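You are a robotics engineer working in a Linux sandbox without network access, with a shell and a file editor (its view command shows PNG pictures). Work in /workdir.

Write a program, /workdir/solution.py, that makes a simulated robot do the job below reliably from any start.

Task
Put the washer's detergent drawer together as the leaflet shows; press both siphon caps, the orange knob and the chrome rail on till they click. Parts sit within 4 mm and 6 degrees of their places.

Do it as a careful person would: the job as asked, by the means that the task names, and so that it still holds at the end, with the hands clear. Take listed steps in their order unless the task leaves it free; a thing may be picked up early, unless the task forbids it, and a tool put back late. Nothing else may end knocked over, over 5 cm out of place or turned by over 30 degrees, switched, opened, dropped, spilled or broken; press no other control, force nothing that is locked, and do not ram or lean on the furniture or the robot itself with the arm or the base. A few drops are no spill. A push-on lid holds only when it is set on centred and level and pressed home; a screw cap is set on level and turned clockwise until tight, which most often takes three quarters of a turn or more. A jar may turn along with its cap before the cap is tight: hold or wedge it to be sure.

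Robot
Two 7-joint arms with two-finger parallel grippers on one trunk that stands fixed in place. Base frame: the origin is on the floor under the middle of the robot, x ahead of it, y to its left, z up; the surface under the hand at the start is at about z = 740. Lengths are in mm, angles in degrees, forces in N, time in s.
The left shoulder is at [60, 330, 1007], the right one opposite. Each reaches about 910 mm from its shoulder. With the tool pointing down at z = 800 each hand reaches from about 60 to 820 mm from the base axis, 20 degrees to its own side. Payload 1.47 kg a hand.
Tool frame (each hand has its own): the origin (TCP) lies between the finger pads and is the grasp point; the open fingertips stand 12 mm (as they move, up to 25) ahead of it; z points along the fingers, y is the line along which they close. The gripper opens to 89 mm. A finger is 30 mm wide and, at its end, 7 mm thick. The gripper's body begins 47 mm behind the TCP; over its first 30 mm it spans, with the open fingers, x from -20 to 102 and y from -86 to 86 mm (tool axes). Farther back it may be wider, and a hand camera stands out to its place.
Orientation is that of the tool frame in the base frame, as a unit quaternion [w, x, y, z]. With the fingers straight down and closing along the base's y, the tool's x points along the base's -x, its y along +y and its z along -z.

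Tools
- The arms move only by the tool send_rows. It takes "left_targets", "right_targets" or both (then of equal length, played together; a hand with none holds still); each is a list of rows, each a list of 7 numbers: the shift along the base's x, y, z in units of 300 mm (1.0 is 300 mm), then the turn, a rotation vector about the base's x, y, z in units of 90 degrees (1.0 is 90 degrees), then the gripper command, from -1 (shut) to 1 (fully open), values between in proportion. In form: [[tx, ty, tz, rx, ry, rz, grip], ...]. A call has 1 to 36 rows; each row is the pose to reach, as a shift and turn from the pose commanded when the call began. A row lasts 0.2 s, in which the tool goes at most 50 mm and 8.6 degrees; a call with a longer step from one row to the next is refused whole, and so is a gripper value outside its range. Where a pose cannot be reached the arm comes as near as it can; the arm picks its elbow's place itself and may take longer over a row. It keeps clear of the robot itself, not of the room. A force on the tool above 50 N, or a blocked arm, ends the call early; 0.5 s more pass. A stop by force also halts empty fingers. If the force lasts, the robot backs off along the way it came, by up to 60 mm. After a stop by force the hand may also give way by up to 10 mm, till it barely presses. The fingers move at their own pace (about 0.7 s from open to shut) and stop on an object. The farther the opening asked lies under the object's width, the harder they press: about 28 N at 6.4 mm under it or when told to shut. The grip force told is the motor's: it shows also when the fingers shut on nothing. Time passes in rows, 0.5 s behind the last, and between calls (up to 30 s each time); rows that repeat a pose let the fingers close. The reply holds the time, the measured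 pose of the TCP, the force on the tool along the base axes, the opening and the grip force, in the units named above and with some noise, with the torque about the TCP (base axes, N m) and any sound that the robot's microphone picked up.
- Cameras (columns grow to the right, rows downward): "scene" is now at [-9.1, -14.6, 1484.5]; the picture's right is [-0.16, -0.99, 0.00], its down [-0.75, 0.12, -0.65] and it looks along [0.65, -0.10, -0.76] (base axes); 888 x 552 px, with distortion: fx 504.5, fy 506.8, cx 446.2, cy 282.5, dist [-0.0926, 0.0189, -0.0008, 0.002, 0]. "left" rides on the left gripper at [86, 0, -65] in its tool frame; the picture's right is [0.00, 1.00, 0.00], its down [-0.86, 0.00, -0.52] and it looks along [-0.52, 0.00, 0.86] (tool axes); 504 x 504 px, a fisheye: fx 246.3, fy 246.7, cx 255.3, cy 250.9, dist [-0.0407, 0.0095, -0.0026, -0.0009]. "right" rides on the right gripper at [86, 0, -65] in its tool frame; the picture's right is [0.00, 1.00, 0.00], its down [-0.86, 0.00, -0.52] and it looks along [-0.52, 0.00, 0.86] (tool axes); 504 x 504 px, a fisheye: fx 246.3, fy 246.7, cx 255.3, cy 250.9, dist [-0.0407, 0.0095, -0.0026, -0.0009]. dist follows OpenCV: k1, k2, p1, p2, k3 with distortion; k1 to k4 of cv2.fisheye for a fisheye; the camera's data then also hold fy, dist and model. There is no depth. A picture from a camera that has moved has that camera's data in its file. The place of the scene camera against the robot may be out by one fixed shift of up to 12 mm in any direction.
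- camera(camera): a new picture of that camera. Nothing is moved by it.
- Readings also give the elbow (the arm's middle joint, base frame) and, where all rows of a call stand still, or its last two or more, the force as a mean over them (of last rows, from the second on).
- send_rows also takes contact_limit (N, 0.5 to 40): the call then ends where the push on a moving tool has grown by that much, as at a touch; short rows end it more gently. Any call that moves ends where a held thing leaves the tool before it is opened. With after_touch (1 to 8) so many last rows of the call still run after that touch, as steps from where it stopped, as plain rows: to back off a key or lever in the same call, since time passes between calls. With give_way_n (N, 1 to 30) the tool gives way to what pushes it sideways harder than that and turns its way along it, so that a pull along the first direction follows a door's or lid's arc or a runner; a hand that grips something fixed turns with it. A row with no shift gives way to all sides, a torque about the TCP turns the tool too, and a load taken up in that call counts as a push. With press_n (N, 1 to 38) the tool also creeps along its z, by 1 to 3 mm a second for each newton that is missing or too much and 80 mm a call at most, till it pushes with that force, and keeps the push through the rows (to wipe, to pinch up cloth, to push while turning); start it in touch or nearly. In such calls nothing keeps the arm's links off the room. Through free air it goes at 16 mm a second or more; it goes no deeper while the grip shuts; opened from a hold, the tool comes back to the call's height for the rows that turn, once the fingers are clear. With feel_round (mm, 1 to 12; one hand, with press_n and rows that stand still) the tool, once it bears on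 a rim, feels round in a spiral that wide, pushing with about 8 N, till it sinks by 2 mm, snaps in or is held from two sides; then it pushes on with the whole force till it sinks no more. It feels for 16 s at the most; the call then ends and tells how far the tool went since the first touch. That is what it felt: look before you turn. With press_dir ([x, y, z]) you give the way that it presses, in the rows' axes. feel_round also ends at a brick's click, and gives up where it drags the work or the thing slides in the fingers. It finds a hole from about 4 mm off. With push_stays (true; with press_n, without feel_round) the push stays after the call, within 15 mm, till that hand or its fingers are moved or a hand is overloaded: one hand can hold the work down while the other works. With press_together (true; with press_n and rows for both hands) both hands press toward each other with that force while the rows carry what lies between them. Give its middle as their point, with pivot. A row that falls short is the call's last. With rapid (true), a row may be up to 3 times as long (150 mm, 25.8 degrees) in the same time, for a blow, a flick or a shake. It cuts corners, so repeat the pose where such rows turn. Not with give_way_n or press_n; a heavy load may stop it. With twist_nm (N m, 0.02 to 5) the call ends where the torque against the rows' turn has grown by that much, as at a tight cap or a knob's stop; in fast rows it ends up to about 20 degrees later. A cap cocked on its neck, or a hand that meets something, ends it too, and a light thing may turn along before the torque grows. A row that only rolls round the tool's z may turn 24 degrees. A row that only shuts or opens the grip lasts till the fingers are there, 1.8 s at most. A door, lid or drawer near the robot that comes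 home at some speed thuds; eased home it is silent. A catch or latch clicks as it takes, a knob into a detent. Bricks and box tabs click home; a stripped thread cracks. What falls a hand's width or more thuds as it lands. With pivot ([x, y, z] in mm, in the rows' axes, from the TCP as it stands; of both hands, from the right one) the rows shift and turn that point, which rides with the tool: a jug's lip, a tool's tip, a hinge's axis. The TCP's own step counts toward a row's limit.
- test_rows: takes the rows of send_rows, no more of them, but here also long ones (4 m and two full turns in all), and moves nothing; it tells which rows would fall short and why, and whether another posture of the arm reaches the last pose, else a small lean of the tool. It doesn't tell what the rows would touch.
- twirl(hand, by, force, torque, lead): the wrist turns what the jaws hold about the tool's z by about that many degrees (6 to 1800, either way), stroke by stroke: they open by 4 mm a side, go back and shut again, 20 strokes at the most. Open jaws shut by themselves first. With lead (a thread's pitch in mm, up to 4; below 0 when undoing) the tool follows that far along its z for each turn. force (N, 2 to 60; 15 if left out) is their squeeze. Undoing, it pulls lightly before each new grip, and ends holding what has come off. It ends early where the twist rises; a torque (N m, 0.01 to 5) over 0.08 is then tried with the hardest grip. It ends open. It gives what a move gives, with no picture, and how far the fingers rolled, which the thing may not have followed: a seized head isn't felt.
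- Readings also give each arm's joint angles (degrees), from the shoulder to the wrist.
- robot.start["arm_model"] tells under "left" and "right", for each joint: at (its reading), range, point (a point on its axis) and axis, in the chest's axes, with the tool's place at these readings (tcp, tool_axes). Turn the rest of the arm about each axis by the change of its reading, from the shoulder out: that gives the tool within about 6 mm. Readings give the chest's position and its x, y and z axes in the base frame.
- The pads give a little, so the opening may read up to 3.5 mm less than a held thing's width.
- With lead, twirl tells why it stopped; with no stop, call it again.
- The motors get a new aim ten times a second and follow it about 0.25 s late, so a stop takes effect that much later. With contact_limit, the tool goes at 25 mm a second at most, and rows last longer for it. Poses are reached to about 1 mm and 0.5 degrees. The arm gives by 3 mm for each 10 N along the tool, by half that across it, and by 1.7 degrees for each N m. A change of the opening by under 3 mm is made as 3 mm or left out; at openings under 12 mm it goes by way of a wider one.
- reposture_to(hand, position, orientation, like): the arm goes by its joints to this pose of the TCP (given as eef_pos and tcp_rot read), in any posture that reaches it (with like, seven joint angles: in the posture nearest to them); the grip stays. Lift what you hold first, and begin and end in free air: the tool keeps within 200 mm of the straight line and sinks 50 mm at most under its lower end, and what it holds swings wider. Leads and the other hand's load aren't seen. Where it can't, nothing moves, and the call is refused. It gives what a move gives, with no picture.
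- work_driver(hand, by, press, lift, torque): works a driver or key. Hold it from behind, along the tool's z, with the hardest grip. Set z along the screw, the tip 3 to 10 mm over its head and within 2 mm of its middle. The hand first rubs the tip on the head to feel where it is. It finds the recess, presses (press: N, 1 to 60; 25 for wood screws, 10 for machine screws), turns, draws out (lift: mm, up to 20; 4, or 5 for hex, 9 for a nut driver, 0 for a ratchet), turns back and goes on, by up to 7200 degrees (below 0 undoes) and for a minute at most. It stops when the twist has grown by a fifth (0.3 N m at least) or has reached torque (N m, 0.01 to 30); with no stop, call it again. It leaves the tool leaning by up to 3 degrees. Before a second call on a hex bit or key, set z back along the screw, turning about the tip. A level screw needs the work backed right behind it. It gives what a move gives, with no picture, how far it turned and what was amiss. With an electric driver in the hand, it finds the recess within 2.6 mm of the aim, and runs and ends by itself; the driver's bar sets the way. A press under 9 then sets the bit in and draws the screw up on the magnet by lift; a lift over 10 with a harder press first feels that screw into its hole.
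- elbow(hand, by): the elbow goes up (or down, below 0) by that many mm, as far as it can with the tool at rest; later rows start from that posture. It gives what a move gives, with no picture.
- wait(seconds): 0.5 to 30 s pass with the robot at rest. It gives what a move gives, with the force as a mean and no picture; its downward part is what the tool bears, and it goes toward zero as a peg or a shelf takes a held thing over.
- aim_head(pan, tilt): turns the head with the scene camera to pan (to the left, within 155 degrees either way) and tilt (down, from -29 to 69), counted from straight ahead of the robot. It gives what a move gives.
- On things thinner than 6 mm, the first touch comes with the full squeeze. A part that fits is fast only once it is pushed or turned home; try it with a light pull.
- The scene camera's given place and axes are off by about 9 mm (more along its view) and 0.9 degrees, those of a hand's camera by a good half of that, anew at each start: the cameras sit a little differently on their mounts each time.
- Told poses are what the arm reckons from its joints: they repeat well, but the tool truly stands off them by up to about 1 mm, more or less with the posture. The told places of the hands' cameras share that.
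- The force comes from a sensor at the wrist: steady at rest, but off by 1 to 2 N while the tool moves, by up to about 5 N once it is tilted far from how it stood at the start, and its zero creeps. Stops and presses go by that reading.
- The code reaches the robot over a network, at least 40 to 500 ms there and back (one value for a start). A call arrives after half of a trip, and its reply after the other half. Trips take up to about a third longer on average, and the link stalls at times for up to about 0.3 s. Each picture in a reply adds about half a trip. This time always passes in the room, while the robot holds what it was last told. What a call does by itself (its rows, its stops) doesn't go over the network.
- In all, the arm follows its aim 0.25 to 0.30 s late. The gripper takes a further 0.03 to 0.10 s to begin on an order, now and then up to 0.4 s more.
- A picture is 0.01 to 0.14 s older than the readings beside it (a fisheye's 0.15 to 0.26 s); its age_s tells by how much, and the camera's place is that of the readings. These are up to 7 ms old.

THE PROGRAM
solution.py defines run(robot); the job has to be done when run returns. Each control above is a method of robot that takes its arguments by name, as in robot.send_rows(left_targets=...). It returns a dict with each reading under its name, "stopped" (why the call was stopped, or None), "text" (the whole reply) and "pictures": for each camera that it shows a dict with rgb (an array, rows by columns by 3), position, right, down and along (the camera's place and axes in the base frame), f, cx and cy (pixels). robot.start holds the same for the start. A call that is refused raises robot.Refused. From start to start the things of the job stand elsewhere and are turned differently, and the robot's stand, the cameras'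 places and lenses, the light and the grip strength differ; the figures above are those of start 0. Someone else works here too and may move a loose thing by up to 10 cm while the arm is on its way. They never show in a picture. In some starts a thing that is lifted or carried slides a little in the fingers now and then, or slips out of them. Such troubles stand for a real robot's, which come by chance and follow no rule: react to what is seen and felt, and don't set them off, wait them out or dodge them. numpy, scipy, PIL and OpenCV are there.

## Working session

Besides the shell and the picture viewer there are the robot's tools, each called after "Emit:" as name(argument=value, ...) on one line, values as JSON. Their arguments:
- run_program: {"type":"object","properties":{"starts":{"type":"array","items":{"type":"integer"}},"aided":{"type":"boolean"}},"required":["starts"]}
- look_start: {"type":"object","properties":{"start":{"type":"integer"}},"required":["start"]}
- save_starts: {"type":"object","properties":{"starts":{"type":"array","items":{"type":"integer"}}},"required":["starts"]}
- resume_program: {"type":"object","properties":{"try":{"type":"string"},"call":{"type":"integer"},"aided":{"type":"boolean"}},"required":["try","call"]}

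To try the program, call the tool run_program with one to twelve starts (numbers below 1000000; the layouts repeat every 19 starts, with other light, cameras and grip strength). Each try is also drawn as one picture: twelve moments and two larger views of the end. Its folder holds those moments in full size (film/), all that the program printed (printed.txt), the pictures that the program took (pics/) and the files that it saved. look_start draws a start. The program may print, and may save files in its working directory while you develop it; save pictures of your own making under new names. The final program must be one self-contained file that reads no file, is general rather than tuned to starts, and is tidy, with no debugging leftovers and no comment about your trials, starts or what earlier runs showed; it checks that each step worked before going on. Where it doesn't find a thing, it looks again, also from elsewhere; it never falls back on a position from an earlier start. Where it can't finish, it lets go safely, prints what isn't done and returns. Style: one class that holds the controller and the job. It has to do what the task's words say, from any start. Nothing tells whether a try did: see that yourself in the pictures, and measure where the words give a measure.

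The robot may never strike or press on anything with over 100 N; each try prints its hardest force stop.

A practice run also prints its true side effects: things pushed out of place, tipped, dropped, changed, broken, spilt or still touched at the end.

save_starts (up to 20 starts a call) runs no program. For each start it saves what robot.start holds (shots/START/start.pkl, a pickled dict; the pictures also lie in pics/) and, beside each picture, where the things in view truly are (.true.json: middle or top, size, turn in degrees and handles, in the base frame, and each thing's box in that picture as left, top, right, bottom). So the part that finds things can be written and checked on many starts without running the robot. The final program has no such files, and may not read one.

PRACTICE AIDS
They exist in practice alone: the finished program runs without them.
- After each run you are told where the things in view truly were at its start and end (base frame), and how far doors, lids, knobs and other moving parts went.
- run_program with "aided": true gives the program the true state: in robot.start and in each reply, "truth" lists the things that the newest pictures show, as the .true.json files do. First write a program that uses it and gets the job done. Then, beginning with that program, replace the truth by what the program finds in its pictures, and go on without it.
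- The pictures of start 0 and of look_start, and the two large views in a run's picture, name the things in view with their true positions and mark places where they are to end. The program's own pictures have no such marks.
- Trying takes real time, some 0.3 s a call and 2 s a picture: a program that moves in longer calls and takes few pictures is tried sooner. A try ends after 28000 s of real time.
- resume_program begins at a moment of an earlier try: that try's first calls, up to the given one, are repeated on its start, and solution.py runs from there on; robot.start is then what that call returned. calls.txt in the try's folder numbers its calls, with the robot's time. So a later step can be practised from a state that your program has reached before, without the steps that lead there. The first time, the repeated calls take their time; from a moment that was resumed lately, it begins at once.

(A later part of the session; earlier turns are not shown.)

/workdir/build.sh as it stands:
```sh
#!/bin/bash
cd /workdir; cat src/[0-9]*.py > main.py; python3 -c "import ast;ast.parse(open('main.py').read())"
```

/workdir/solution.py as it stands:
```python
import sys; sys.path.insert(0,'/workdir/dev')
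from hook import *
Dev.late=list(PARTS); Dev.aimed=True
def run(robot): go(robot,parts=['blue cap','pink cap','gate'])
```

```bash
cd /workdir && cat src/1_geom.py src/2_vision.py
```

```text
"""Assembles the washer's detergent drawer in the order of its leaflet.

The drawer shell is first set down where both hands reach it. Each part is then found by fitting
a model of its outline to the pictures, picked up, measured against the shell by both hand cameras,
lowered into its place by touch, pressed home where it snaps on, and checked.

Lengths are in mm, angles in degrees, poses are 4 x 4 matrices. A part's own frame has its origin
in the middle of its underside, with the axes of the shell: x right, y to the back, z up.
"""
import re
from collections import namedtuple
from contextlib import contextmanager, suppress
from functools import cache
from itertools import product

import cv2
import numpy as np
from scipy.spatial import ConvexHull
from scipy.spatial.transform import Rotation

# ---------------------------------------------------------------- poses

X, Y, Z = np.eye(3)


def frame(position=(0, 0, 0), axes=np.eye(3)):
    pose = np.eye(4)
    pose[:3, :3], pose[:3, 3] = axes, position
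    return pose


def spin(vector):
    return Rotation.from_rotvec(np.asarray(vector, float), degrees=True).as_matrix()


def spin_vector(axes):
    return Rotation.from_matrix(axes[:3, :3]).as_rotvec(degrees=True)


def level(x, y, z, yaw=0.0):
    return frame((x, y, z), spin(Z * yaw))


def shifted(pose, shift):
    return frame(pose[:3, 3] + shift, pose[:3, :3])


def moved(pose, points):
    return np.asarray(points, float) @ pose[:3, :3].T + pose[:3, 3]


def nudged(pose, step, centre):
    """The pose shifted by step[:3] and turned by step[3:6] about centre, all in base axes."""
    turn = spin(step[3:6])
    return frame(turn @ (pose[:3, 3] - centre) + centre + step[:3], turn @ pose[:3, :3])


def rough(pose):
    """A key that is the same for nearly equal poses."""
    return tuple((pose[:3] * [30, 30, 30, 1]).round().ravel())


def unit(vector):
    return vector / (np.linalg.norm(vector, axis=-1, keepdims=True) + 1e-12)


def wrap(angle):
    return (angle + 180) % 360 - 180


def bearing(vector):
    return np.degrees(np.arctan2(vector[1], vector[0]))


def angle_between(a, b):
    return np.degrees(np.arccos(np.clip(unit(a) @ unit(b), -1, 1)))


def turn_onto(a, b):
    """The rotation vector that takes the direction a onto b."""
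    return unit(np.cross(a, b)) * angle_between(a, b)


inverse = np.linalg.inv
length = np.linalg.norm

# ---------------------------------------------------------------- shapes: unions of convex solids

Shape = namedtuple("Shape", "solids planes corners centre points tangents face_a face_b")


def box(xs, ys, zs, bevel=0.0):
    corners = np.array(list(product(xs, ys, zs)), float)
    inward = bevel * np.sign(corners.mean(0) - corners)
    return np.vstack([corners + inward * keep for keep in 1 - np.eye(3)]) if bevel else corners


def lathe(profile, step=12):
    angles = np.radians(np.arange(0, 360, step))
    return np.array([(r * np.cos(a), r * np.sin(a), z) for r, z in profile for a in angles])


def rounded(half_x, half_y, radius, profile):
    ring = lathe([(radius - inset, z) for inset, z in profile], step=30)
    return np.vstack([np.abs(ring) * [sx, sy, 1] + [sx * (half_x - radius), sy * (half_y - radius), 0]
                      for sx, sy in product((1, -1), (1, -1))])


def planes_of(solid):
    return np.unique(ConvexHull(solid).equations.round(5), axis=0)


def planes_at(pose, planes):
    to_own = inverse(pose)
    return [faces @ to_own for faces in planes]


def clearance(points, planes):
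    """For each point, about how far it lies outside the nearest solid."""
    return np.min([(points @ faces[:, :3].T + faces[:, 3]).max(1) for faces in planes], axis=0)


def shape(*solids, spacing=2.0):
    """Samples the outer edges of the solids, with the normals of the two faces at each."""
    planes = [planes_of(solid) for solid in solids]
    samples = []
    for solid in solids:
        hull = ConvexHull(solid)
        for i, neighbours in enumerate(hull.neighbors):
            for k, j in enumerate(neighbours):
                a, b = hull.equations[[i, j], :3]
                if j > i and a @ b < 0.9999:
                    start, end = solid[np.delete(hull.simplices[i], k)]
                    count = max(1, round(length(end - start) / spacing))
                    samples += [(start + (end - start) * (n + 0.5) / count, unit(end - start), a, b)
                                for n in range(count)]
    points, tangents, a, b = np.array(samples).transpose(1, 0, 2)
    outer = (clearance(points + 0.4 * a - 0.2 * b, planes) > 0) & (clearance(points + 0.4 * b - 0.2 * a, planes) > 0)
    corners = np.vstack(solids)
    centre = (corners.min(0) + corners.max(0)) / 2
    return Shape(solids, planes, corners, centre, points[outer], tangents[outer], a[outer], b[outer])


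def slide_plate(half):
    return shape(box((-half, half), (-1.75, 1.75), (0, 45)), box((-12.8, 12.8), (-5.9, 5.9), (45, 61.2), 1))


CAP = shape(lathe([(9.4, 0), (9.4, 29)]), lathe([(9.4, 29), (13.4, 35), (13.4, 52.5), (12, 54)]))
TRAY_PARTS = shape(box((-125, 125), (-120, 120), (0, 4)),
                   *[box((-125, 125), (side * 115, side * 120), (0, 10.5)) for side in (1, -1)],
                   *[box((side * 120, side * 125), (-120, 120), (0, 10.5)) for side in (1, -1)])
TRAY = shape(box((-124.5, 124.5), (-119.5, 119.5), (0, 10.5)), spacing=6)._replace(
    solids=TRAY_PARTS.solids, planes=TRAY_PARTS.planes)
SHAPES = {
    "shell": shape(
        box((-80, 80), (-100, -97.5), (0, 50)), box((-80, 80), (97.5, 100), (0, 50)),
        *[box((x - 1.25, x + 1.25), (-97.5, 97.5), (0, 50)) for x in (-78.75, -20.25, 26.75, 78.75)],
        box((-19, 25.5), (-8.5, -6), (0, 50)), box((28, 77.5), (-32.5, -30), (0, 30)),
        box((-77.5, -21.5), (56, 97.5), (47.5, 50)), box((-75, 75), (-118, -100), (0, 2.5)),
        box((-57, -43), (-107, -100), (2.5, 44)), box((43, 57), (-107, -100), (2.5, 44)), spacing=3),
    "left tray": TRAY,
    "right tray": TRAY,
    "blue cap": CAP,
    "pink cap": CAP,
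    "gate": slide_plate(26.6),
    "divider": slide_plate(23.7),
    "insert": shape(rounded(23.1, 30, 5, [(1.2, 0), (0, 5), (0, 58)])),
    "cover": shape(np.vstack([box((-17, 17), (-40, 40), (0,)), box((-20.5, 20.5), (-44, 44), (2.5, 7.8))]),
                   box((-23.8, 23.8), (-45.6, 45.6), (7.8, 11.2)), box((-7.5, 7.5), (-14.5, 14.5), (11.2, 25.3), 1)),
    "knob": shape(lathe([(12, 0), (12, 13.8), (10, 16)])),
    "panel": shape(box((-94.7, 94.7), (-6.3, 6.3), (0, 68.5)), box((-39, 39), (-3, 3), (68.5, 75.7)),
                   box((-62, -38), (6.3, 14.5), (0, 46)), box((38, 62), (6.3, 14.5), (0, 46)), spacing=3),
    "rail": shape(box((-54.2, 54.2), (-10.4, 10.4), (0, 13.8))),
}
ROUND = ("blue cap", "pink cap", "knob")
# Points on the face that has a part's openings, and the way that face looks.
OPENINGS = {"insert": (box(range(-18, 19, 3), range(-24, 25, 3), (58,)), Z),
            "knob": (lathe([(radius, 0) for radius in (1, 3, 5, 7)], step=30), -Z),
            "panel": (box([*range(-59, -40), *range(41, 60)], (14.5,), range(6, 41, 6)), Y),
            "rail": (box(range(-12, 13, 3), (-6, -5, -0.5, 0.5, 5, 6), (0,)), -Z)}


# ---------------------------------------------------------------- pictures

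View = namedtuple("View", "rgb pose lens fisheye white blockers")
Match = namedtuple("Match", "points pixels across weights sides")
Fit = namedtuple("Fit", "pose score matches")
Patch = namedtuple("Patch", "view mask corner middle spot")
PLAUSIBLE, SURE = 0.55, 0.75  # scores of a fit

# Colours as log chroma (red against blue, green against both), counted from the shell's white.
OPPONENTS = unit(np.array([[1, 0, -1], [-1, 2, -1]]))
WOOD = np.array([0.27, 0.03])
COLOURS = {"blue cap": (-0.67, 0.04), "pink cap": (0.20, -0.37), "gate": (-0.68, 0.38), "divider": (0.90, 0.37),
           "insert": (-0.06, 0.44), "cover": (-0.73, 0.06), "knob": (0.86, 0.11)}


def project(view, points):
    local = (np.asarray(points, float) - view.pose[:3, 3]) @ view.pose[:3, :3]
    fx, fy, cx, cy, *k = view.lens
    x, y, z = np.moveaxis(local, -1, 0)
    if view.fisheye:
        radius = np.hypot(x, y) + 1e-9
        t = np.arctan2(radius, z)
        scale = t * np.polyval([*k[3::-1], 1], t * t) / radius
        u, v = x * scale, y * scale
    else:
        x, y = x / np.maximum(z, 1), y / np.maximum(z, 1)
        r2 = x * x + y * y
        scale = np.polyval([k[4], k[1], k[0], 1], r2)
        u = x * scale + 2 * k[2] * x * y + k[3] * (r2 + 2 * x * x)
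        v = y * scale + 2 * k[3] * x * y + k[2] * (r2 + 2 * y * y)
    return np.stack([fx * u + cx, fy * v + cy], -1)


def ray(view, pixel):
    fx, fy, cx, cy, *k = view.lens
    matrix = np.array([[fx, 0, cx], [0, fy, cy], [0, 0, 1]])
    undistort = cv2.fisheye.undistortPoints if view.fisheye else cv2.undistortPoints
    return view.pose[:3, :3] @ unit(np.append(undistort(np.array([[pixel]], float), matrix, np.array(k)), 1))


def on_height(view, pixel, height):
    """Where the pixel's ray meets the level plane of that height; None if it points away."""
    toward = ray(view, pixel)
    return view.pose[:3, 3] + toward * (height - view.pose[2, 3]) / toward[2] if toward[2] < -0.1 else None


def in_picture(view, pixels):
    size = np.array(view.rgb.shape[1::-1])
    inside = ((pixels > 6) & (pixels < size - 6)).all(-1)
    return inside & (length(pixels - view.lens[2:4], axis=-1) < 250) if view.fisheye else inside


def sample(image, pixels):
    pixels = np.clip(pixels, -9, 9999).astype(np.float32)
    return cv2.remap(image, pixels[..., 0], pixels[..., 1], cv2.INTER_CUBIC, borderMode=cv2.BORDER_REPLICATE)


def chroma(rgb):
    return np.log(np.maximum(rgb, 0) + np.float32(8)) @ OPPONENTS.T


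def likeness(rgb, white, colour):
    """0 to 1: how much the pixels look like that colour."""
    colour = np.asarray(colour)
    tint = chroma(rgb) - chroma(white)
    along = tint @ colour / (colour @ colour)
    across = np.abs(tint @ [-colour[1], colour[0]]) / (colour @ colour)
    least, spread = (0.5, 0.13) if angle_between(colour, WOOD) < 30 else (0.25, 0.25)
    return (np.clip((along - least) / 0.25, 0, 1) * np.clip(2 - across / (spread * np.maximum(along, 0.5)), 0, 1)
            * np.clip((rgb.max(-1) - 15) / 15, 0, 1))


def hidden(eye, points, planes):
    """Which points lie behind one of the solids, seen from the eye."""
    blocked = np.zeros(len(points), bool)
    for faces in planes:
        start = faces[:, :3] @ eye + faces[:, 3] + 0.1
        slope = (points - eye) @ faces[:, :3].T + 1e-9
        cross = -start / slope
        blocked |= np.where(slope < 0, cross, 0).max(1) < np.minimum(np.where(slope > 0, cross, 1).min(1), 1)
    return blocked


def outline_mask(view, solids, size=None, corner=(0, 0)):
    mask = np.zeros(size or view.rgb.shape[:2], np.uint8)
    for solid in solids:
        if (moved(inverse(view.pose), solid)[:, 2] > 1).all():
            pixels = np.clip((project(view, solid) - corner) * 8, -3e4, 3e4).astype(np.int32)
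            cv2.fillConvexPoly(mask, cv2.convexHull(pixels), 1, shift=3)
    return mask


def pixels_of(name, pose, view):
    return view.rgb[outline_mask(view, [moved(pose, solid) for solid in SHAPES[name].solids]) > 0]


def white_share(pixels, white):
    pale = length(chroma(pixels) - chroma(white) + 0.25 * WOOD, axis=1) < 0.19
    return (pale & (pixels.mean(1) > 0.65 * white.mean())).sum() / (len(pixels) + 1)


def side_of(directions):
    """0 to 3: toward which of the four level sides each direction points most."""
    return np.round(np.arctan2(directions[:, 1], directions[:, 0]) / (np.pi / 2)).astype(int) % 4


def find_edges(name, pose, view, reach, others):
    """Looks up to reach pixels across each visible edge of the model for its edge in the picture.

    Returns the model's points, the pixels found, the directions across, and a weight for each.
    """
    model = SHAPES[name]
    eye = moved(inverse(pose), view.pose[:3, 3])
    sees_a, sees_b = (((eye - model.points) * face).sum(1) > 0 for face in (model.face_a, model.face_b))
    outward = model.face_a + model.face_b
    if name == "shell":
        use = (model.face_a[:, 2] > 0.9) | (model.face_b[:, 2] > 0.9)
        outward = outward * [1, 1, 0]
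    elif name in COLOURS or model is TRAY:
        use = sees_a != sees_b
        sight = unit(model.points[use] - eye)
        aside = unit(outward[use] - sight * (outward[use] * sight).sum(1, keepdims=True))
        use[use] = ~hidden(eye, eye + 3 * (model.points[use] + 1.5 * aside - eye), model.planes)
    else:
        use = sees_a | sees_b
    own = model.points[use]
    points = moved(pose, own)
    pixels = project(view, points)
    seen = in_picture(view, pixels)
    seen &= ~hidden(view.pose[:3, 3], points, planes_at(pose, model.planes) + others + view.blockers)
    if not seen.any():
        return Match(own[:0], pixels[:0], pixels[:0], np.zeros(0), np.zeros(0, int))
    own, pixels = own[seen], pixels[seen]
    across = unit(project(view, moved(pose, own + 0.1 * model.tangents[use][seen])) - pixels) @ [[0, 1], [-1, 0]]
    out = project(view, moved(pose, own + 0.1 * outward[use][seen])) - pixels
    across *= np.where((across * out).sum(1) < 0, -1, 1)[:, None]
    offsets = np.arange(-reach - 2, reach + 2.1, 0.5)
    line = pixels[:, None] + offsets[:, None] * across[:, None]
    along = across[:, None] @ [[0, 1], [-1, 0]]
    image = view.rgb.astype(np.float32)
    profile = sum(sample(image, line + side * along) for side in (-1, 0, 1)) / 3
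    step = profile[:, 3:-5] - profile[:, 5:-3]
    favour = 1.0
    if name in COLOURS:
        hue, behind = unit(np.exp((chroma(view.white) + COLOURS[name]) @ OPPONENTS)), unit(profile[:, 8:] + 8)
        strength = 1.5 * (step * unit(hue - behind * (behind @ hue)[..., None])).sum(2)
        like = likeness(profile, view.white, COLOURS[name])
        favour = np.clip(2 * (np.maximum(like[:, :-8], like[:, 1:-7]) - like[:, 8:]), 0, 1)
    elif name == "shell":
        strength = step[..., 2]
    else:
        strength = -step.mean(2) if model is TRAY else length(step, axis=2) / 3 ** 0.5
    strength = np.maximum(strength, 0)
    offsets = offsets[4:-4]
    peak = np.zeros_like(strength, bool)
    peak[:, 1:-1] = (strength[:, 1:-1] >= strength[:, :-2]) & (strength[:, 1:-1] > strength[:, 2:])
    merit = peak * favour * strength / (strength + 12)
    best = np.argmax(merit * np.exp(-0.7 * (offsets / reach) ** 2), 1).clip(1, len(offsets) - 2)
    index = np.arange(len(best))
    before, top, after = (strength[index, best + k] for k in (-1, 0, 1))
    found = offsets[best] + np.clip(0.25 * (before - after) / np.minimum(before - 2 * top + after, -1e-3), -0.25, 0.25)
    return Match(own, pixels + found[:, None] * across, across, np.clip(2.5 * merit[index, best] - 0.4, 0, 1),
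                 side_of(outward[use][seen]))


def misses(view, pose, match):
    """How far each edge point of the model lies from its match, in pixels (from close by, in 0.7 mm)."""
    points = moved(pose, match.points)
    coarseness = np.minimum(length(points - view.pose[:3, 3], axis=1) / view.lens[0] / 0.7, 1)
    return ((project(view, points) - match.pixels) * match.across).sum(1) * coarseness


def solve(residuals, start, spread, weights, scale):
    """Robust least squares; spread is how far each unknown is expected to lie from zero."""
    x = np.array(start, float)
    for _ in range(4):
        now = residuals(x)
        slopes = np.array([(residuals(x + 0.01 * e) - now) / 0.01 for e in np.eye(len(x))])
        weighted = slopes * weights / (1 + (now / scale) ** 2)
        x -= np.linalg.solve(weighted @ slopes.T + np.diag(spread ** -2.0), weighted @ now + x / spread ** 2)
    return x


def fit(name, guess, views, spread, others=(), reaches=(8, 5, 3, 2, 2), axes=np.eye(3)):
    """Moves the model onto its edges in the views; spread counts along and about the given axes.

    The score is the share of the visible edges, overall and side by side, found where the model has them.
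    """
    centre = moved(guess, SHAPES[name].centre)

    def pose_at(step):
        return nudged(guess, np.r_[axes @ step[:3], axes @ step[3:]], centre)

    def residuals(step):
        pose = pose_at(step)
        return np.concatenate([misses(view, pose, match) for view, match in zip(views, matches)])

    x = np.zeros(6)
    for reach in reaches:
        matches = [find_edges(name, pose_at(x), view, reach, list(others)) for view in views]
        weights = np.concatenate([match.weights for match in matches])
        if len(weights) < 12:
            return Fit(guess, 0.0, matches)
        x = solve(residuals, x, np.array(spread, float), weights, max(0.6, reach / 3))
    found, sides = weights * (np.abs(residuals(x)) < 1), np.concatenate([match.sides for match in matches])
    shares = np.bincount(sides, found, 4) / (np.bincount(sides, minlength=4) + 1)
    return Fit(pose_at(x), (found.mean() + shares.mean()) / 2, matches)


def best_fit(fits):
    return max(fits, key=lambda found: found.score, default=Fit(None, 0.0, []))


def first_sure(fits):
    """The first fit that leaves no doubt, or else the best."""
    doubtful = []
    for found in fits:
        if found.score >= SURE:
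            return found
        doubtful.append(found)
    return best_fit(doubtful)


def from_above(view, centre, half, height, cell):
    """The picture as a map of the plane at that height (rows along x), its valid part, and its points."""
    xs, ys = (c + np.arange(-h, h, cell) for c, h in zip(centre, half))
    points = np.dstack([*np.meshgrid(xs, ys, indexing="ij"), np.full((len(xs), len(ys)), height)])
    pixels = project(view, points)
    return sample(view.rgb.astype(np.float32), pixels), in_picture(view, pixels), points


def outline_guesses(name, rest, view, centre, half, count, known=()):
    """Poses at which the top edges of a thing, resting so, best match the edges outside the known solids."""
    model = SHAPES[name]
    cell = {"shell": 2.5, "panel": 2.0, "rail": 1.5}.get(name, 4.0)
    points, a, b = moved(rest, model.points), model.face_a @ rest[:3, :3].T, model.face_b @ rest[:3, :3].T
    top = (a[:, 2] > 0.9) | (b[:, 2] > 0.9)
    heights, counts = np.unique(points[top, 2].round(), return_counts=True)
    height = heights[counts.argmax()]
    top &= np.abs(points[:, 2] - height) < 1
    if model is TRAY:
        top &= (points * (a + b))[:, :2].sum(1) > 0
    spots, outward = points[top, :2] @ [1, 1j], unit((a + b)[top, :2]) @ [1, 1j]
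    sides = side_of((a + b)[top])
    radius = int(np.abs(spots).max() / cell) + 2
    image, valid, grid = from_above(view, centre, np.add(half, radius * cell), height, cell)
    eye = view.pose[:3, 3]
    covered = hidden(eye, eye + 2 * (grid.reshape(-1, 3) - eye), [*known, *view.blockers]).reshape(valid.shape)
    valid &= cv2.dilate(np.uint8(covered), np.ones((5, 5))) == 0
    image = cv2.GaussianBlur(np.log(np.maximum(image[..., 0 if model is TRAY else 2], 0) + 20), (0, 0), 0.8)
    slope = (cv2.Sobel(image, -1, 0, 1) + 1j * cv2.Sobel(image, -1, 1, 0)) * valid
    slope /= np.abs(slope) + (0.25 if name == "rail" else 0.8)
    if name == "rail":
        slope, power = slope ** 2, 2
    else:
        slope, power = slope if model is TRAY else -slope, 1
    field = np.dstack([slope.real, slope.imag]).astype(np.float32)
    guesses = []
    for yaw in np.arange(0, 360 if name == "shell" else 180, 3.0):
        turn = np.exp(1j * np.radians(yaw))
        cells, sign = spots * turn / cell + radius * (1 + 1j), (outward * turn) ** power
        patterns = np.zeros((4, 2 * radius + 1, 2 * radius + 1, 2), np.float32)
        for dx, dy in product((0, 1), (0, 1)):
            i, j = cells.real.astype(int) + dx, cells.imag.astype(int) + dy
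            share = sign * (1 - np.abs(cells.real - i)) * (1 - np.abs(cells.imag - j)) / np.bincount(sides)[sides]
            np.add.at(patterns, (sides, i, j), np.c_[share.real, share.imag])
        scores = sum(np.sqrt(cv2.matchTemplate(field, pattern, cv2.TM_CCORR).clip(0)) for pattern in patterns)
        for _ in range(2):
            _, score, _, (j, i) = cv2.minMaxLoc(scores)
            guesses.append((score, level(*grid[i + radius, j + radius, :2], 0, yaw) @ rest))
            cv2.circle(scores, (j, i), int(20 / cell), -1e9, -1)
    chosen = []
    for _, pose in sorted(guesses, key=lambda guess: -guess[0]):
        if len(chosen) < count and all(length(pose[:3, 3] - other[:3, 3]) > 12
                                       or length(spin_vector(pose @ inverse(other))) > 15 for other in chosen):
            chosen.append(pose)
    return chosen


def colour_patches(name, view, height, known):
    """The patches of the part's colour and size outside the known solids, for a part at about that height."""
    mask = (likeness(cv2.GaussianBlur(view.rgb, (0, 0), 0.7), view.white, COLOURS[name]) > 0.5).astype(np.uint8)
    mask = cv2.morphologyEx(mask * (1 - outline_mask(view, known)), cv2.MORPH_CLOSE, np.ones((3, 3)))
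    count, labels, stats, middles = cv2.connectedComponentsWithStats(mask)
    for label in range(1, count):
        x, y, w, h, area = stats[label]
        spot = on_height(view, middles[label], height) if area > 25 else None
        if spot is not None:
            size = np.hypot(w, h) * length(spot - view.pose[:3, 3]) / view.lens[0]
            if 0.3 < size / length(np.ptp(SHAPES[name].corners, axis=0)) < 2:
                pad = max(w, h) // 2
                yield Patch(view, np.pad(labels[y:y + h, x:x + w] == label, pad), np.array([x - pad, y - pad]),
                            middles[label], spot)


def cover_patches(name, pose, patches, place):
    """Shifts the model till its outlines are centred on the patches; returns their overlap and the pose.

    place(pixels) gives the point at which the model's middle is seen at these pixels.
    """
    model, aims = SHAPES[name], np.array([patch.middle for patch in patches])
    for _ in range(2):
        pose = shifted(pose, place(aims) - moved(pose, model.centre))
        solids, overlaps = [moved(pose, solid) for solid in model.solids], []
        for aim, patch in zip(aims, patches):
            drawn = outline_mask(patch.view, solids, patch.mask.shape, patch.corner)
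            moments = cv2.moments(drawn)
            aim += patch.middle - patch.corner - np.divide([moments["m10"], moments["m01"]], moments["m00"] + 1e-9)
            overlaps.append((drawn & patch.mask).sum() / (drawn | patch.mask).sum())
    return np.mean(overlaps), pose


def best_covers(covers, count):
    return [pose for overlap, pose in sorted(covers, key=lambda cover: -cover[0])[:count] if overlap > 0.4]


def resting_covers(name, rest, patch, floor):
    """The three poses, resting so at that height, whose outlines best cover the patch; each with its overlap."""
    height = floor + moved(rest, SHAPES[name].centre)[2]

    def place(pixels):
        spot = on_height(patch.view, pixels[0], height)
        return patch.spot if spot is None else spot

    covers = [cover_patches(name, level(0, 0, 0, yaw) @ rest, [patch], place) for yaw in range(0, 360, 15)]
    return sorted(covers, key=lambda cover: -cover[0])[:3]


def tumbled_guesses(name, patches):
    """The poses, turned in any way, whose outlines best cover the patches of one part in several views."""
    def place(pixels):
        across = [np.eye(3) - np.outer(*[ray(patch.view, pixel)] * 2) for patch, pixel in zip(patches, pixels)]
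        return np.linalg.solve(sum(across), sum(a @ patch.view.pose[:3, 3] for a, patch in zip(across, patches)))

    twists = (0,) if name in ROUND else range(0, 180, 30)
    turns = [spin(Z * yaw) @ spin(Y * tilt) @ spin(Z * twist) for yaw in range(0, 360, 20)
             for tilt in range(0, 181, 30) for twist in (twists if tilt % 180 else (0,))]
    return best_covers([cover_patches(name, frame(axes=turn), patches, place) for turn in turns], 10)


def look_alikes(name, pose):
    """The pose, and those that have nearly the same outline but the part's openings elsewhere."""
    turns = {"insert": (X * 90, X * 180, X * 270), "knob": (X * 180,), "panel": (Z * 180, X * 180, Y * 180),
             "rail": (X * 180,)}
    body = SHAPES[name].solids[0]
    return [pose] + [pose @ nudged(np.eye(4), np.r_[0, 0, 0, turn], (body.min(0) + body.max(0)) / 2)
                     for turn in turns.get(name, ())]


def both_ways(name, poses):
    """The poses and, for the standing panel, their half turns."""
    return [alike for pose in poses for alike in look_alikes(name, pose)[:1 + (name == "panel")]]


def openings_show(name, pose, views, others):
    """A term for the score: above 0 if the part's dark openings show where the pose has them, below if a plain face."""
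    if name not in OPENINGS:
        return 0.0
    points, normal = moved(pose, OPENINGS[name][0]), pose[:3, :3] @ OPENINGS[name][1]
    contrasts = []
    for view in views:
        eye, pixels = view.pose[:3, 3], project(view, points)
        seen = in_picture(view, pixels) & ~hidden(eye, points, others + view.blockers)
        if unit(eye - points.mean(0)) @ normal > 0.25 and seen.mean() > 0.4:
            dark, light = np.percentile(sample(view.rgb, pixels[None, seen])[0].mean(1), (10, 70))
            contrasts.append(np.log((light + 10) / (dark + 10)))
    return min(0.4 * (np.mean(contrasts) - 0.3), 0.15) if contrasts else 0.0
```

```bash
cd /workdir && ./build.sh && cp main.py solution.py && cp main.py dev/solution_031.py && python3 -c "import solution" && grep -n -E "open\(|pickle|import " solution.py
```

```text
10:import re
11:from collections import namedtuple
12:from contextlib import contextmanager, suppress
13:from functools import cache
14:from itertools import product
16:import cv2
17:import numpy as np
18:from scipy.spatial import ConvexHull
19:from scipy.spatial.transform import Rotation
```

Emit:
run_program(starts=[151,152,153,154,155,156,157,158,159,160,161,162])

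```text
start 151: the program ran to its end; ended at 675 s after 359 calls; force stops 0; side effects: none; picture: runs/031_start151/film.png
truly, at the start (base frame, mm): detergent drawer shell middle [603.0, -22.0, 769.0], turned -109.0 degrees; liquid gate middle [673.0, 187.0, 775.0], turned -95.0 degrees; drawer divider middle [683.0, 307.0, 775.0], turned -95.0 degrees; prewash insert middle [562.0, -224.0, 773.0], turned -90.0 degrees; softener cover middle [562.0, -359.0, 756.0], turned 0.0 degrees; drawer front panel middle [695.0, -294.0, 782.0], turned -90.0 degrees; blue siphon cap middle [526.0, 270.0, 757.0], turned 57.0 degrees; pink siphon cap middle [566.0, 183.0, 757.0], turned -136.0 degrees; release knob middle [574.0, 326.0, 752.0], turned -95.0 degrees; chrome grip rail middle [632.0, -294.0, 751.0], turned -90.0 degrees; drawer front tray middle [617.0, -294.0, 749.0], turned -90.0 degrees; drawer insert tray middle [618.0, 252.0, 749.0], turned -95.0 degrees
truly, at the end (base frame, mm): detergent drawer shell middle [409.0, -6.0, 769.0], turned 0.0 degrees; liquid gate middle [359.0, -2.0, 775.0], turned 0.0 degrees; drawer divider middle [461.0, 15.0, 775.0], turned 0.0 degrees; prewash insert middle [461.0, -62.0, 773.0], turned 0.0 degrees; softener cover middle [412.0, -50.0, 794.0], turned 0.0 degrees; drawer front panel middle [409.0, -108.0, 782.0], turned 0.0 degrees; blue siphon cap middle [412.0, 63.0, 779.0], turned 80.0 degrees; pink siphon cap middle [461.0, 63.0, 779.0], turned 131.0 degrees; release knob middle [359.0, 80.0, 798.0], turned -50.0 degrees; chrome grip rail middle [409.0, -112.0, 822.0], turned 0.0 degrees; drawer front tray middle [616.0, -294.0, 749.0], turned -90.0 degrees; drawer insert tray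 middle [618.0, 252.0, 749.0], turned -95.0 degrees; hand towel middle [566.0, -709.0, 1173.0], its own corners [[445.0, -712.0, 1045.0], [684.0, -719.0, 1047.0], [682.0, -696.0, 1055.0], [448.0, -701.0, 1056.0]], 6% lying open
Setback: the views of the shell do not agree.
The drawer is put together.

start 152: the program ran to its end; ended at 663 s after 348 calls; force stops 0; side effects: none; picture: runs/031_start152/film.png
truly, at the start (base frame, mm): detergent drawer shell middle [677.0, -58.0, 769.0], turned -78.0 degrees; liquid gate middle [710.0, 157.0, 775.0], turned -97.0 degrees; drawer divider middle [725.0, 276.0, 775.0], turned -97.0 degrees; prewash insert middle [614.0, -249.0, 773.0], turned -99.0 degrees; softener cover middle [594.0, -383.0, 756.0], turned -9.0 degrees; drawer front panel middle [736.0, -338.0, 782.0], turned -99.0 degrees; blue siphon cap middle [664.0, 208.0, 757.0], turned -72.0 degrees; pink siphon cap middle [549.0, 155.0, 757.0], turned 85.0 degrees; release knob middle [617.0, 299.0, 752.0], turned -97.0 degrees; chrome grip rail middle [673.0, -329.0, 751.0], turned -99.0 degrees; drawer insert tray middle [658.0, 223.0, 749.0], turned -97.0 degrees
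truly, at the end (base frame, mm): detergent drawer shell middle [397.0, -9.0, 769.0], turned 0.0 degrees; liquid gate middle [348.0, -5.0, 775.0], turned 0.0 degrees; drawer divider middle [449.0, 11.0, 775.0], turned 0.0 degrees; prewash insert middle [449.0, -65.0, 773.0], turned 0.0 degrees; softener cover middle [400.0, -53.0, 794.0], turned 0.0 degrees; drawer front panel middle [397.0, -111.0, 782.0], turned 0.0 degrees; blue siphon cap middle [400.0, 60.0, 779.0], turned 79.0 degrees; pink siphon cap middle [450.0, 60.0, 779.0], turned 68.0 degrees; release knob middle [348.0, 77.0, 798.0], turned -41.0 degrees; chrome grip rail middle [396.0, -115.0, 822.0], turned 0.0 degrees; drawer front tray middle [658.0, -326.0, 749.0], turned -99.0 degrees; drawer insert tray middle [657.0, 223.0, 749.0], turned -97.0 degrees
The drawer is put together.

start 153: the program ran to its end; ended at 723 s after 382 calls; force stops 0; side effects: none; picture: runs/031_start153/film.png
truly, at the start (base frame, mm): detergent drawer shell middle [604.0, -41.0, 769.0], turned -75.0 degrees; liquid gate middle [662.0, 162.0, 775.0], turned -86.0 degrees; drawer divider middle [655.0, 281.0, 775.0], turned -86.0 degrees; prewash insert middle [557.0, -243.0, 773.0], turned -85.0 degrees; softener cover middle [568.0, -378.0, 756.0], turned 5.0 degrees; drawer front panel middle [696.0, -302.0, 782.0], turned -85.0 degrees; blue siphon cap middle [501.0, 221.0, 757.0], turned 78.0 degrees; pink siphon cap middle [563.0, 137.0, 757.0], turned 114.0 degrees; release knob middle [544.0, 285.0, 752.0], turned -86.0 degrees; chrome grip rail middle [633.0, -307.0, 751.0], turned -85.0 degrees; drawer front tray middle [618.0, -308.0, 749.0], turned -85.0 degrees; drawer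 insert tray middle [598.0, 218.0, 749.0], turned -86.0 degrees
truly, at the end (base frame, mm): detergent drawer shell middle [342.0, -10.0, 769.0], turned 0.0 degrees; liquid gate middle [293.0, -6.0, 775.0], turned 0.0 degrees; drawer divider middle [394.0, 10.0, 775.0], turned 0.0 degrees; prewash insert middle [395.0, -67.0, 773.0], turned 0.0 degrees; softener cover middle [345.0, -54.0, 794.0], turned -1.0 degrees; drawer front panel middle [341.0, -112.0, 782.0], turned 0.0 degrees; blue siphon cap middle [345.0, 59.0, 779.0], turned 79.0 degrees; pink siphon cap middle [395.0, 58.0, 779.0], turned 119.0 degrees; release knob middle [293.0, 76.0, 798.0], turned -43.0 degrees; chrome grip rail middle [341.0, -116.0, 822.0], turned 0.0 degrees; drawer front tray middle [617.0, -308.0, 749.0], turned -85.0 degrees; drawer insert tray middle [599.0, 217.0, 749.0], turned -85.0 degrees; hand towel middle [566.0, -709.0, 1173.0], its own corners [[445.0, -712.0, 1045.0], [684.0, -719.0, 1047.0], [682.0, -696.0, 1055.0], [448.0, -701.0, 1056.0]], 6% lying open
Setback: the views of the shell do not agree.
The drawer is put together.

start 154: the program ran to its end; ended at 761 s after 396 calls; force stops 0; side effects: none; picture: runs/031_start154/film.png
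truly, at the start (base frame, mm): detergent drawer shell middle [622.0, 39.0, 769.0], turned -97.0 degrees; liquid gate middle [673.0, 256.0, 775.0], turned -90.0 degrees; drawer divider middle [674.0, 376.0, 775.0], turned -90.0 degrees; prewash insert middle [545.0, -158.0, 773.0], turned -84.0 degrees; softener cover middle [558.0, -292.0, 756.0], turned 6.0 degrees; drawer front panel middle [685.0, -214.0, 782.0], turned -84.0 degrees; blue siphon cap middle [616.0, 255.0, 757.0], turned 47.0 degrees; pink siphon cap middle [636.0, 361.0, 757.0], turned 83.0 degrees; release knob middle [564.0, 387.0, 752.0], turned -90.0 degrees; chrome grip rail middle [621.0, -221.0, 751.0], turned -84.0 degrees; drawer insert tray middle [613.0, 316.0, 749.0], turned -90.0 degrees; drawer front tray middle [606.0, -222.0, 749.0], turned -84.0 degrees
truly, at the end (base frame, mm): detergent drawer shell middle [326.0, -5.0, 769.0], turned 0.0 degrees; liquid gate middle [277.0, -1.0, 775.0], turned 0.0 degrees; drawer divider middle [378.0, 16.0, 775.0], turned 0.0 degrees; prewash insert middle [379.0, -61.0, 773.0], turned 0.0 degrees; softener cover middle [330.0, -50.0, 794.0], turned 0.0 degrees; drawer front panel middle [327.0, -107.0, 782.0], turned 0.0 degrees; blue siphon cap middle [329.0, 64.0, 779.0], turned 81.0 degrees; pink siphon cap middle [379.0, 64.0, 779.0], turned 53.0 degrees; release knob middle [277.0, 81.0, 798.0], turned -36.0 degrees; chrome grip rail middle [327.0, -111.0, 822.0], turned 0.0 degrees; hand towel middle [566.0, -609.0, 1173.0], its own corners [[445.0, -612.0, 1045.0], [684.0, -619.0, 1047.0], [682.0, -596.0, 1055.0], [448.0, -601.0, 1056.0]], 6% lying open; drawer insert tray middle [613.0, 316.0, 749.0], turned -90.0 degrees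; drawer front tray middle [606.0, -222.0, 749.0], turned -85.0 degrees
Setback: the views of the shell do not agree.
Setback: the insert slipped out of the fingers.
The drawer is put together.

start 155: the program ran to its end; ended at 661 s after 349 calls; force stops 0; side effects: none; picture: runs/031_start155/film.png
truly, at the start (base frame, mm): detergent drawer shell middle [597.0, -19.0, 769.0], turned -82.0 degrees; liquid gate middle [668.0, 171.0, 775.0], turned -86.0 degrees; drawer divider middle [660.0, 290.0, 775.0], turned -86.0 degrees; prewash insert middle [550.0, -208.0, 773.0], turned -84.0 degrees; softener cover middle [565.0, -342.0, 756.0], turned 6.0 degrees; drawer front panel middle [690.0, -263.0, 782.0], turned -84.0 degrees; blue siphon cap middle [624.0, 131.0, 757.0], turned 168.0 degrees; pink siphon cap middle [589.0, 179.0, 757.0], turned -123.0 degrees; release knob middle [550.0, 294.0, 752.0], turned -86.0 degrees; chrome grip rail middle [627.0, -270.0, 751.0], turned -84.0 degrees; drawer front tray middle [612.0, -272.0, 749.0], turned -84.0 degrees; detergent drawer leaflet middle [876.0, -157.0, 873.0], turned -89.0 degrees; drawer insert tray middle [604.0, 227.0, 749.0], turned -86.0 degrees
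truly, at the end (base frame, mm): detergent drawer shell middle [345.0, -9.0, 769.0], turned -1.0 degrees; liquid gate middle [296.0, -4.0, 775.0], turned -1.0 degrees; drawer divider middle [398.0, 12.0, 775.0], turned -1.0 degrees; prewash insert middle [396.0, -66.0, 773.0], turned -1.0 degrees; softener cover middle [348.0, -53.0, 794.0], turned -1.0 degrees; drawer front panel middle [344.0, -111.0, 782.0], turned -1.0 degrees; blue siphon cap middle [349.0, 60.0, 779.0], turned 117.0 degrees; pink siphon cap middle [399.0, 60.0, 779.0], turned 119.0 degrees; release knob middle [297.0, 78.0, 798.0], turned -33.0 degrees; chrome grip rail middle [344.0, -115.0, 822.0], turned -1.0 degrees; drawer front tray middle [612.0, -272.0, 749.0], turned -84.0 degrees; drawer insert tray middle [604.0, 227.0, 749.0], turned -87.0 degrees; hand towel middle [566.0, -709.0, 1173.0], its own corners [[445.0, -712.0, 1045.0], [684.0, -719.0, 1047.0], [682.0, -696.0, 1055.0], [448.0, -701.0, 1056.0]], 6% lying open
The drawer is put together.

start 156: the program ran to its end; ended at 720 s after 375 calls; force stops 0; side effects: none; picture: runs/031_start156/film.png
truly, at the start (base frame, mm): detergent drawer shell middle [650.0, -44.0, 769.0], turned 96.0 degrees; liquid gate middle [710.0, 147.0, 775.0], turned -89.0 degrees; drawer divider middle [708.0, 267.0, 775.0], turned -89.0 degrees; prewash insert middle [603.0, -241.0, 773.0], turned -91.0 degrees; softener cover middle [599.0, -376.0, 756.0], turned -1.0 degrees; drawer front panel middle [735.0, -314.0, 782.0], turned -91.0 degrees; blue siphon cap middle [564.0, 220.0, 757.0], turned 29.0 degrees; pink siphon cap middle [571.0, 115.0, 756.0], turned 69.0 degrees; release knob middle [598.0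, 276.0, 752.0], turned -89.0 degrees; chrome grip rail middle [671.0, -313.0, 751.0], turned -91.0 degrees; drawer insert tray middle [649.0, 206.0, 749.0], turned -89.0 degrees; drawer front tray middle [656.0, -312.0, 749.0], turned -91.0 degrees
truly, at the end (base frame, mm): detergent drawer shell middle [375.0, -10.0, 769.0], turned 0.0 degrees; liquid gate middle [325.0, -6.0, 775.0], turned 0.0 degrees; drawer divider middle [427.0, 12.0, 775.0], turned 0.0 degrees; prewash insert middle [428.0, -65.0, 773.0], turned -1.0 degrees; softener cover middle [378.0, -54.0, 794.0], turned 0.0 degrees; drawer front panel middle [375.0, -112.0, 782.0], turned 0.0 degrees; blue siphon cap middle [377.0, 59.0, 779.0], turned 149.0 degrees; pink siphon cap middle [427.0, 60.0, 779.0], turned 68.0 degrees; release knob middle [325.0, 76.0, 798.0], turned -29.0 degrees; chrome grip rail middle [375.0, -116.0, 822.0], turned 0.0 degrees; drawer front tray middle [656.0, -312.0, 749.0], turned -91.0 degrees; drawer insert tray middle [649.0, 206.0, 749.0], turned -89.0 degrees
The drawer is put together.

start 157: the program ran to its end; ended at 740 s after 352 calls; force stops 0; side effects: none; picture: runs/031_start157/film.png
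truly, at the start (base frame, mm): detergent drawer shell middle [686.0, -68.0, 769.0], turned -91.0 degrees; liquid gate middle [779.0, 124.0, 775.0], turned -80.0 degrees; drawer divider middle [758.0, 242.0, 775.0], turned -80.0 degrees; prewash insert middle [663.0, -269.0, 773.0], turned -95.0 degrees; softener cover middle [651.0, -403.0, 756.0], turned -5.0 degrees; drawer front panel middle [790.0, -350.0, 782.0], turned -95.0 degrees; blue siphon cap middle [644.0, 111.0, 756.0], turned -22.0 degrees; pink siphon cap middle [629.0, 178.0, 757.0], turned -122.0 degrees; release knob middle [648.0, 233.0, 752.0], turned -80.0 degrees; chrome grip rail middle [726.0, -344.0, 751.0], turned -95.0 degrees; hand towel middle [666.0, -759.0, 1173.0], its own corners [[545.0, -762.0, 1045.0], [784.0, -769.0, 1047.0], [782.0, -746.0, 1055.0], [548.0, -751.0, 1056.0]], 6% lying open; drawer insert tray middle [710.0, 172.0, 749.0], turned -80.0 degrees
truly, at the end (base frame, mm): detergent drawer shell middle [435.0, -7.0, 769.0], turned 0.0 degrees; liquid gate middle [385.0, -3.0, 775.0], turned 0.0 degrees; drawer divider middle [488.0, 13.0, 775.0], turned 0.0 degrees; prewash insert middle [488.0, -62.0, 773.0], turned 0.0 degrees; softener cover middle [438.0, -51.0, 794.0], turned 0.0 degrees; drawer front panel middle [436.0, -109.0, 782.0], turned 0.0 degrees; blue siphon cap middle [438.0, 62.0, 779.0], turned -73.0 degrees; pink siphon cap middle [488.0, 62.0, 779.0], turned 68.0 degrees; release knob middle [386.0, 79.0, 798.0], turned -34.0 degrees; chrome grip rail middle [436.0, -113.0, 822.0], turned 0.0 degrees; drawer front tray middle [715.0, -343.0, 749.0], turned -95.0 degrees; drawer insert tray middle [710.0, 172.0, 749.0], turned -80.0 degrees
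The drawer is put together.

start 158: the program ran to its end; ended at 810 s after 368 calls; force stops 0; side effects: none; picture: runs/031_start158/film.png
truly, at the start (base frame, mm): detergent drawer shell middle [576.0, -14.0, 769.0], turned 82.0 degrees; liquid gate middle [661.0, 172.0, 775.0], turned -90.0 degrees; drawer divider middle [661.0, 292.0, 775.0], turned -90.0 degrees; prewash insert middle [553.0, -207.0, 773.0], turned -84.0 degrees; softener cover middle [568.0, -342.0, 756.0], turned 6.0 degrees; drawer front panel middle [694.0, -262.0, 782.0], turned -84.0 degrees; blue siphon cap middle [521.0, 204.0, 757.0], turned 124.0 degrees; pink siphon cap middle [574.0, 250.0, 757.0], turned 14.0 degrees; release knob middle [551.0, 302.0, 752.0], turned -90.0 degrees; chrome grip rail middle [630.0, -269.0, 751.0], turned -84.0 degrees; drawer insert tray middle [601.0, 232.0, 749.0], turned -90.0 degrees; small red t-shirt middle [859.0, 249.0, 764.0], its own corners (two of the hem, then the upper outer ends) [[866.0, 220.0, 741.0], [878.0, 242.0, 741.0], [836.0, 299.0, 741.0], [939.0, 233.0, 747.0]], the middle of its top edge [798.0, 249.0, 750.0], 23% lying open
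truly, at the end (base frame, mm): detergent drawer shell middle [339.0, -10.0, 769.0], turned 1.0 degrees; liquid gate middle [290.0, -6.0, 775.0], turned 1.0 degrees; drawer divider middle [391.0, 12.0, 775.0], turned 1.0 degrees; prewash insert middle [392.0, -65.0, 773.0], turned 0.0 degrees; softener cover middle [343.0, -54.0, 794.0], turned 1.0 degrees; drawer front panel middle [341.0, -112.0, 782.0], turned 1.0 degrees; blue siphon cap middle [341.0, 59.0, 779.0], turned 101.0 degrees; pink siphon cap middle [391.0, 60.0, 779.0], turned 81.0 degrees; release knob middle [289.0, 76.0, 798.0], turned -42.0 degrees; chrome grip rail middle [342.0, -116.0, 822.0], turned 1.0 degrees; drawer front tray middle [615.0, -271.0, 749.0], turned -84.0 degrees; drawer insert tray middle [600.0, 234.0, 749.0], turned -91.0 degrees; hand towel middle [566.0, -709.0, 1173.0], its own corners [[445.0, -712.0, 1045.0], [684.0, -719.0, 1047.0], [682.0, -696.0, 1055.0], [448.0, -701.0, 1056.0]], 6% lying open
The drawer is put together.

start 159: the program ran to its end; ended at 755 s after 347 calls; force stops 0; side effects: none; picture: runs/031_start159/film.png
truly, at the start (base frame, mm): detergent drawer shell middle [510.0, -32.0, 769.0], turned 94.0 degrees; liquid gate middle [671.0, 159.0, 775.0], turned -92.0 degrees; drawer divider middle [675.0, 279.0, 775.0], turned -92.0 degrees; prewash insert middle [567.0, -206.0, 773.0], turned -100.0 degrees; softener cover middle [543.0, -338.0, 756.0], turned -10.0 degrees; drawer front panel middle [686.0, -298.0, 782.0], turned -100.0 degrees; blue siphon cap middle [602.0, 151.0, 757.0], turned 154.0 degrees; pink siphon cap middle [531.0, 173.0, 757.0], turned 132.0 degrees; release knob middle [566.0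, 293.0, 752.0], turned -92.0 degrees; chrome grip rail middle [623.0, -287.0, 751.0], turned -100.0 degrees; drawer front tray middle [609.0, -284.0, 749.0], turned -100.0 degrees; drawer insert tray middle [613.0, 222.0, 749.0], turned -92.0 degrees
truly, at the end (base frame, mm): detergent drawer shell middle [364.0, -9.0, 769.0], turned 0.0 degrees; liquid gate middle [314.0, -5.0, 775.0], turned 0.0 degrees; drawer divider middle [416.0, 13.0, 775.0], turned 0.0 degrees; prewash insert middle [417.0, -64.0, 773.0], turned 0.0 degrees; softener cover middle [367.0, -53.0, 794.0], turned 0.0 degrees; drawer front panel middle [365.0, -110.0, 782.0], turned 0.0 degrees; blue siphon cap middle [367.0, 60.0, 779.0], turned 119.0 degrees; pink siphon cap middle [416.0, 60.0, 779.0], turned 90.0 degrees; release knob middle [314.0, 77.0, 798.0], turned -45.0 degrees; chrome grip rail middle [365.0, -114.0, 822.0], turned 0.0 degrees; drawer front tray middle [608.0, -284.0, 749.0], turned -100.0 degrees; drawer insert tray middle [613.0, 220.0, 749.0], turned -91.0 degrees; hand towel middle [566.0, -709.0, 1173.0], its own corners [[445.0, -712.0, 1045.0], [684.0, -719.0, 1047.0], [682.0, -696.0, 1055.0], [448.0, -701.0, 1056.0]], 6% lying open
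The drawer is put together.

start 160: the program ran to its end; ended at 798 s after 350 calls; force stops 0; side effects: none; picture: runs/031_start160/film.png
truly, at the start (base frame, mm): detergent drawer shell middle [608.0, -16.0, 769.0], turned 98.0 degrees; liquid gate middle [684.0, 172.0, 775.0], turned -87.0 degrees; drawer divider middle [677.0, 292.0, 775.0], turned -87.0 degrees; prewash insert middle [551.0, -210.0, 773.0], turned -83.0 degrees; softener cover middle [567.0, -344.0, 756.0], turned 7.0 degrees; drawer front panel middle [692.0, -263.0, 782.0], turned -83.0 degrees; blue siphon cap middle [602.0, 160.0, 757.0], turned -60.0 degrees; pink siphon cap middle [572.0, 217.0, 757.0], turned -73.0 degrees; release knob middle [567.0, 296.0, 752.0], turned -87.0 degrees; chrome grip rail middle [629.0, -271.0, 751.0], turned -83.0 degrees; drawer insert tray middle [621.0, 229.0, 749.0], turned -87.0 degrees; drawer front tray middle [614.0, -272.0, 749.0], turned -83.0 degrees
truly, at the end (base frame, mm): detergent drawer shell middle [362.0, 0.0, 769.0], turned 0.0 degrees; liquid gate middle [313.0, 5.0, 775.0], turned 0.0 degrees; drawer divider middle [415.0, 22.0, 775.0], turned 0.0 degrees; prewash insert middle [415.0, -55.0, 773.0], turned 1.0 degrees; softener cover middle [366.0, -43.0, 794.0], turned 0.0 degrees; drawer front panel middle [363.0, -102.0, 782.0], turned 0.0 degrees; blue siphon cap middle [365.0, 69.0, 779.0], turned 80.0 degrees; pink siphon cap middle [415.0, 70.0, 779.0], turned 92.0 degrees; release knob middle [313.0, 86.0, 798.0], turned -33.0 degrees; chrome grip rail middle [363.0, -106.0, 822.0], turned 0.0 degrees; drawer front tray middle [614.0, -272.0, 749.0], turned -83.0 degrees; drawer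 insert tray middle [621.0, 228.0, 749.0], turned -86.0 degrees; hand towel middle [566.0, -708.0, 1173.0], its own corners [[445.0, -712.0, 1045.0], [684.0, -719.0, 1047.0], [682.0, -696.0, 1055.0], [448.0, -701.0, 1056.0]], 6% lying open
The drawer is put together.

start 161: the program ran to its end; ended at 168 s after 78 calls; force stops 0; side effects: none; picture: runs/031_start161/film.png
truly, at the start (base frame, mm): detergent drawer shell middle [577.0, -95.0, 769.0], turned -96.0 degrees; liquid gate middle [727.0, 147.0, 775.0], turned -93.0 degrees; drawer divider middle [733.0, 267.0, 775.0], turned -93.0 degrees; prewash insert middle [611.0, -286.0, 773.0], turned -93.0 degrees; softener cover middle [603.0, -421.0, 756.0], turned -3.0 degrees; drawer front panel middle [740.0, -364.0, 782.0], turned -93.0 degrees; blue siphon cap middle [687.0, 222.0, 757.0], turned 55.0 degrees; pink siphon cap middle [594.0, 187.0, 757.0], turned -43.0 degrees; release knob middle [624.0, 282.0, 752.0], turned -93.0 degrees; chrome grip rail middle [676.0, -360.0, 751.0], turned -93.0 degrees; drawer insert tray middle [670.0, 210.0, 749.0], turned -93.0 degrees; drawer front tray middle [661.0, -360.0, 749.0], turned -93.0 degrees
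truly, at the end (base frame, mm): detergent drawer shell middle [577.0, -95.0, 769.0], turned -96.0 degrees; liquid gate middle [727.0, 147.0, 775.0], turned -93.0 degrees; drawer divider middle [733.0, 267.0, 775.0], turned -93.0 degrees; prewash insert middle [611.0, -286.0, 773.0], turned -93.0 degrees; softener cover middle [603.0, -421.0, 756.0], turned -3.0 degrees; drawer front panel middle [740.0, -364.0, 782.0], turned -93.0 degrees; blue siphon cap middle [687.0, 222.0, 757.0], turned 55.0 degrees; pink siphon cap middle [594.0, 187.0, 757.0], turned -43.0 degrees; release knob middle [624.0, 282.0, 752.0], turned -93.0 degrees; chrome grip rail middle [676.0, -360.0, 751.0], turned -93.0 degrees; drawer front tray middle [661.0, -360.0, 749.0], turned -93.0 degrees; drawer insert tray middle [670.0, 210.0, 749.0], turned -93.0 degrees
Setback: the shell is not where it seemed to be.
Setback: the shell is not where it seemed to be.
Setback: the shell is not where it seemed to be.
Setback: the shell is not where it seemed to be.
Setback: the shell is not where it seemed to be.
Setback: the shell is not where it seemed to be.
Not done: blue cap, pink cap, gate, divider, insert, cover, knob, panel, rail.

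start 162: the program ran to its end; ended at 812 s after 381 calls; force stops 0; side effects: none; picture: runs/031_start162/film.png
truly, at the start (base frame, mm): detergent drawer shell middle [585.0, -130.0, 769.0], turned -90.0 degrees; liquid gate middle [680.0, 67.0, 775.0], turned -83.0 degrees; drawer divider middle [665.0, 186.0, 775.0], turned -83.0 degrees; prewash insert middle [560.0, -291.0, 773.0], turned -95.0 degrees; softener cover middle [548.0, -425.0, 756.0], turned -5.0 degrees; drawer front panel middle [687.0, -373.0, 782.0], turned -95.0 degrees; blue siphon cap middle [543.0, 50.0, 756.0], turned -9.0 degrees; pink siphon cap middle [613.0, 17.0, 757.0], turned -111.0 degrees; release knob middle [555.0, 183.0, 752.0], turned -83.0 degrees; chrome grip rail middle [624.0, -367.0, 751.0], turned -95.0 degrees; drawer insert tray middle [613.0, 120.0, 749.0], turned -83.0 degrees; drawer front tray middle [609.0, -366.0, 749.0], turned -95.0 degrees
truly, at the end (base frame, mm): detergent drawer shell middle [371.0, -9.0, 769.0], turned -1.0 degrees; liquid gate middle [322.0, -5.0, 775.0], turned -1.0 degrees; drawer divider middle [425.0, 11.0, 775.0], turned -1.0 degrees; prewash insert middle [423.0, -66.0, 773.0], turned -2.0 degrees; softener cover middle [374.0, -53.0, 794.0], turned -1.0 degrees; drawer front panel middle [370.0, -111.0, 782.0], turned -1.0 degrees; blue siphon cap middle [375.0, 60.0, 779.0], turned -75.0 degrees; pink siphon cap middle [425.0, 59.0, 779.0], turned 152.0 degrees; release knob middle [323.0, 77.0, 798.0], turned -27.0 degrees; chrome grip rail middle [370.0, -115.0, 822.0], turned -1.0 degrees; drawer front tray middle [609.0, -366.0, 749.0], turned -95.0 degrees; drawer insert tray middle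 [613.0, 119.0, 749.0], turned -83.0 degrees
Setback: the views of the shell do not agree.
The drawer is put together.
```

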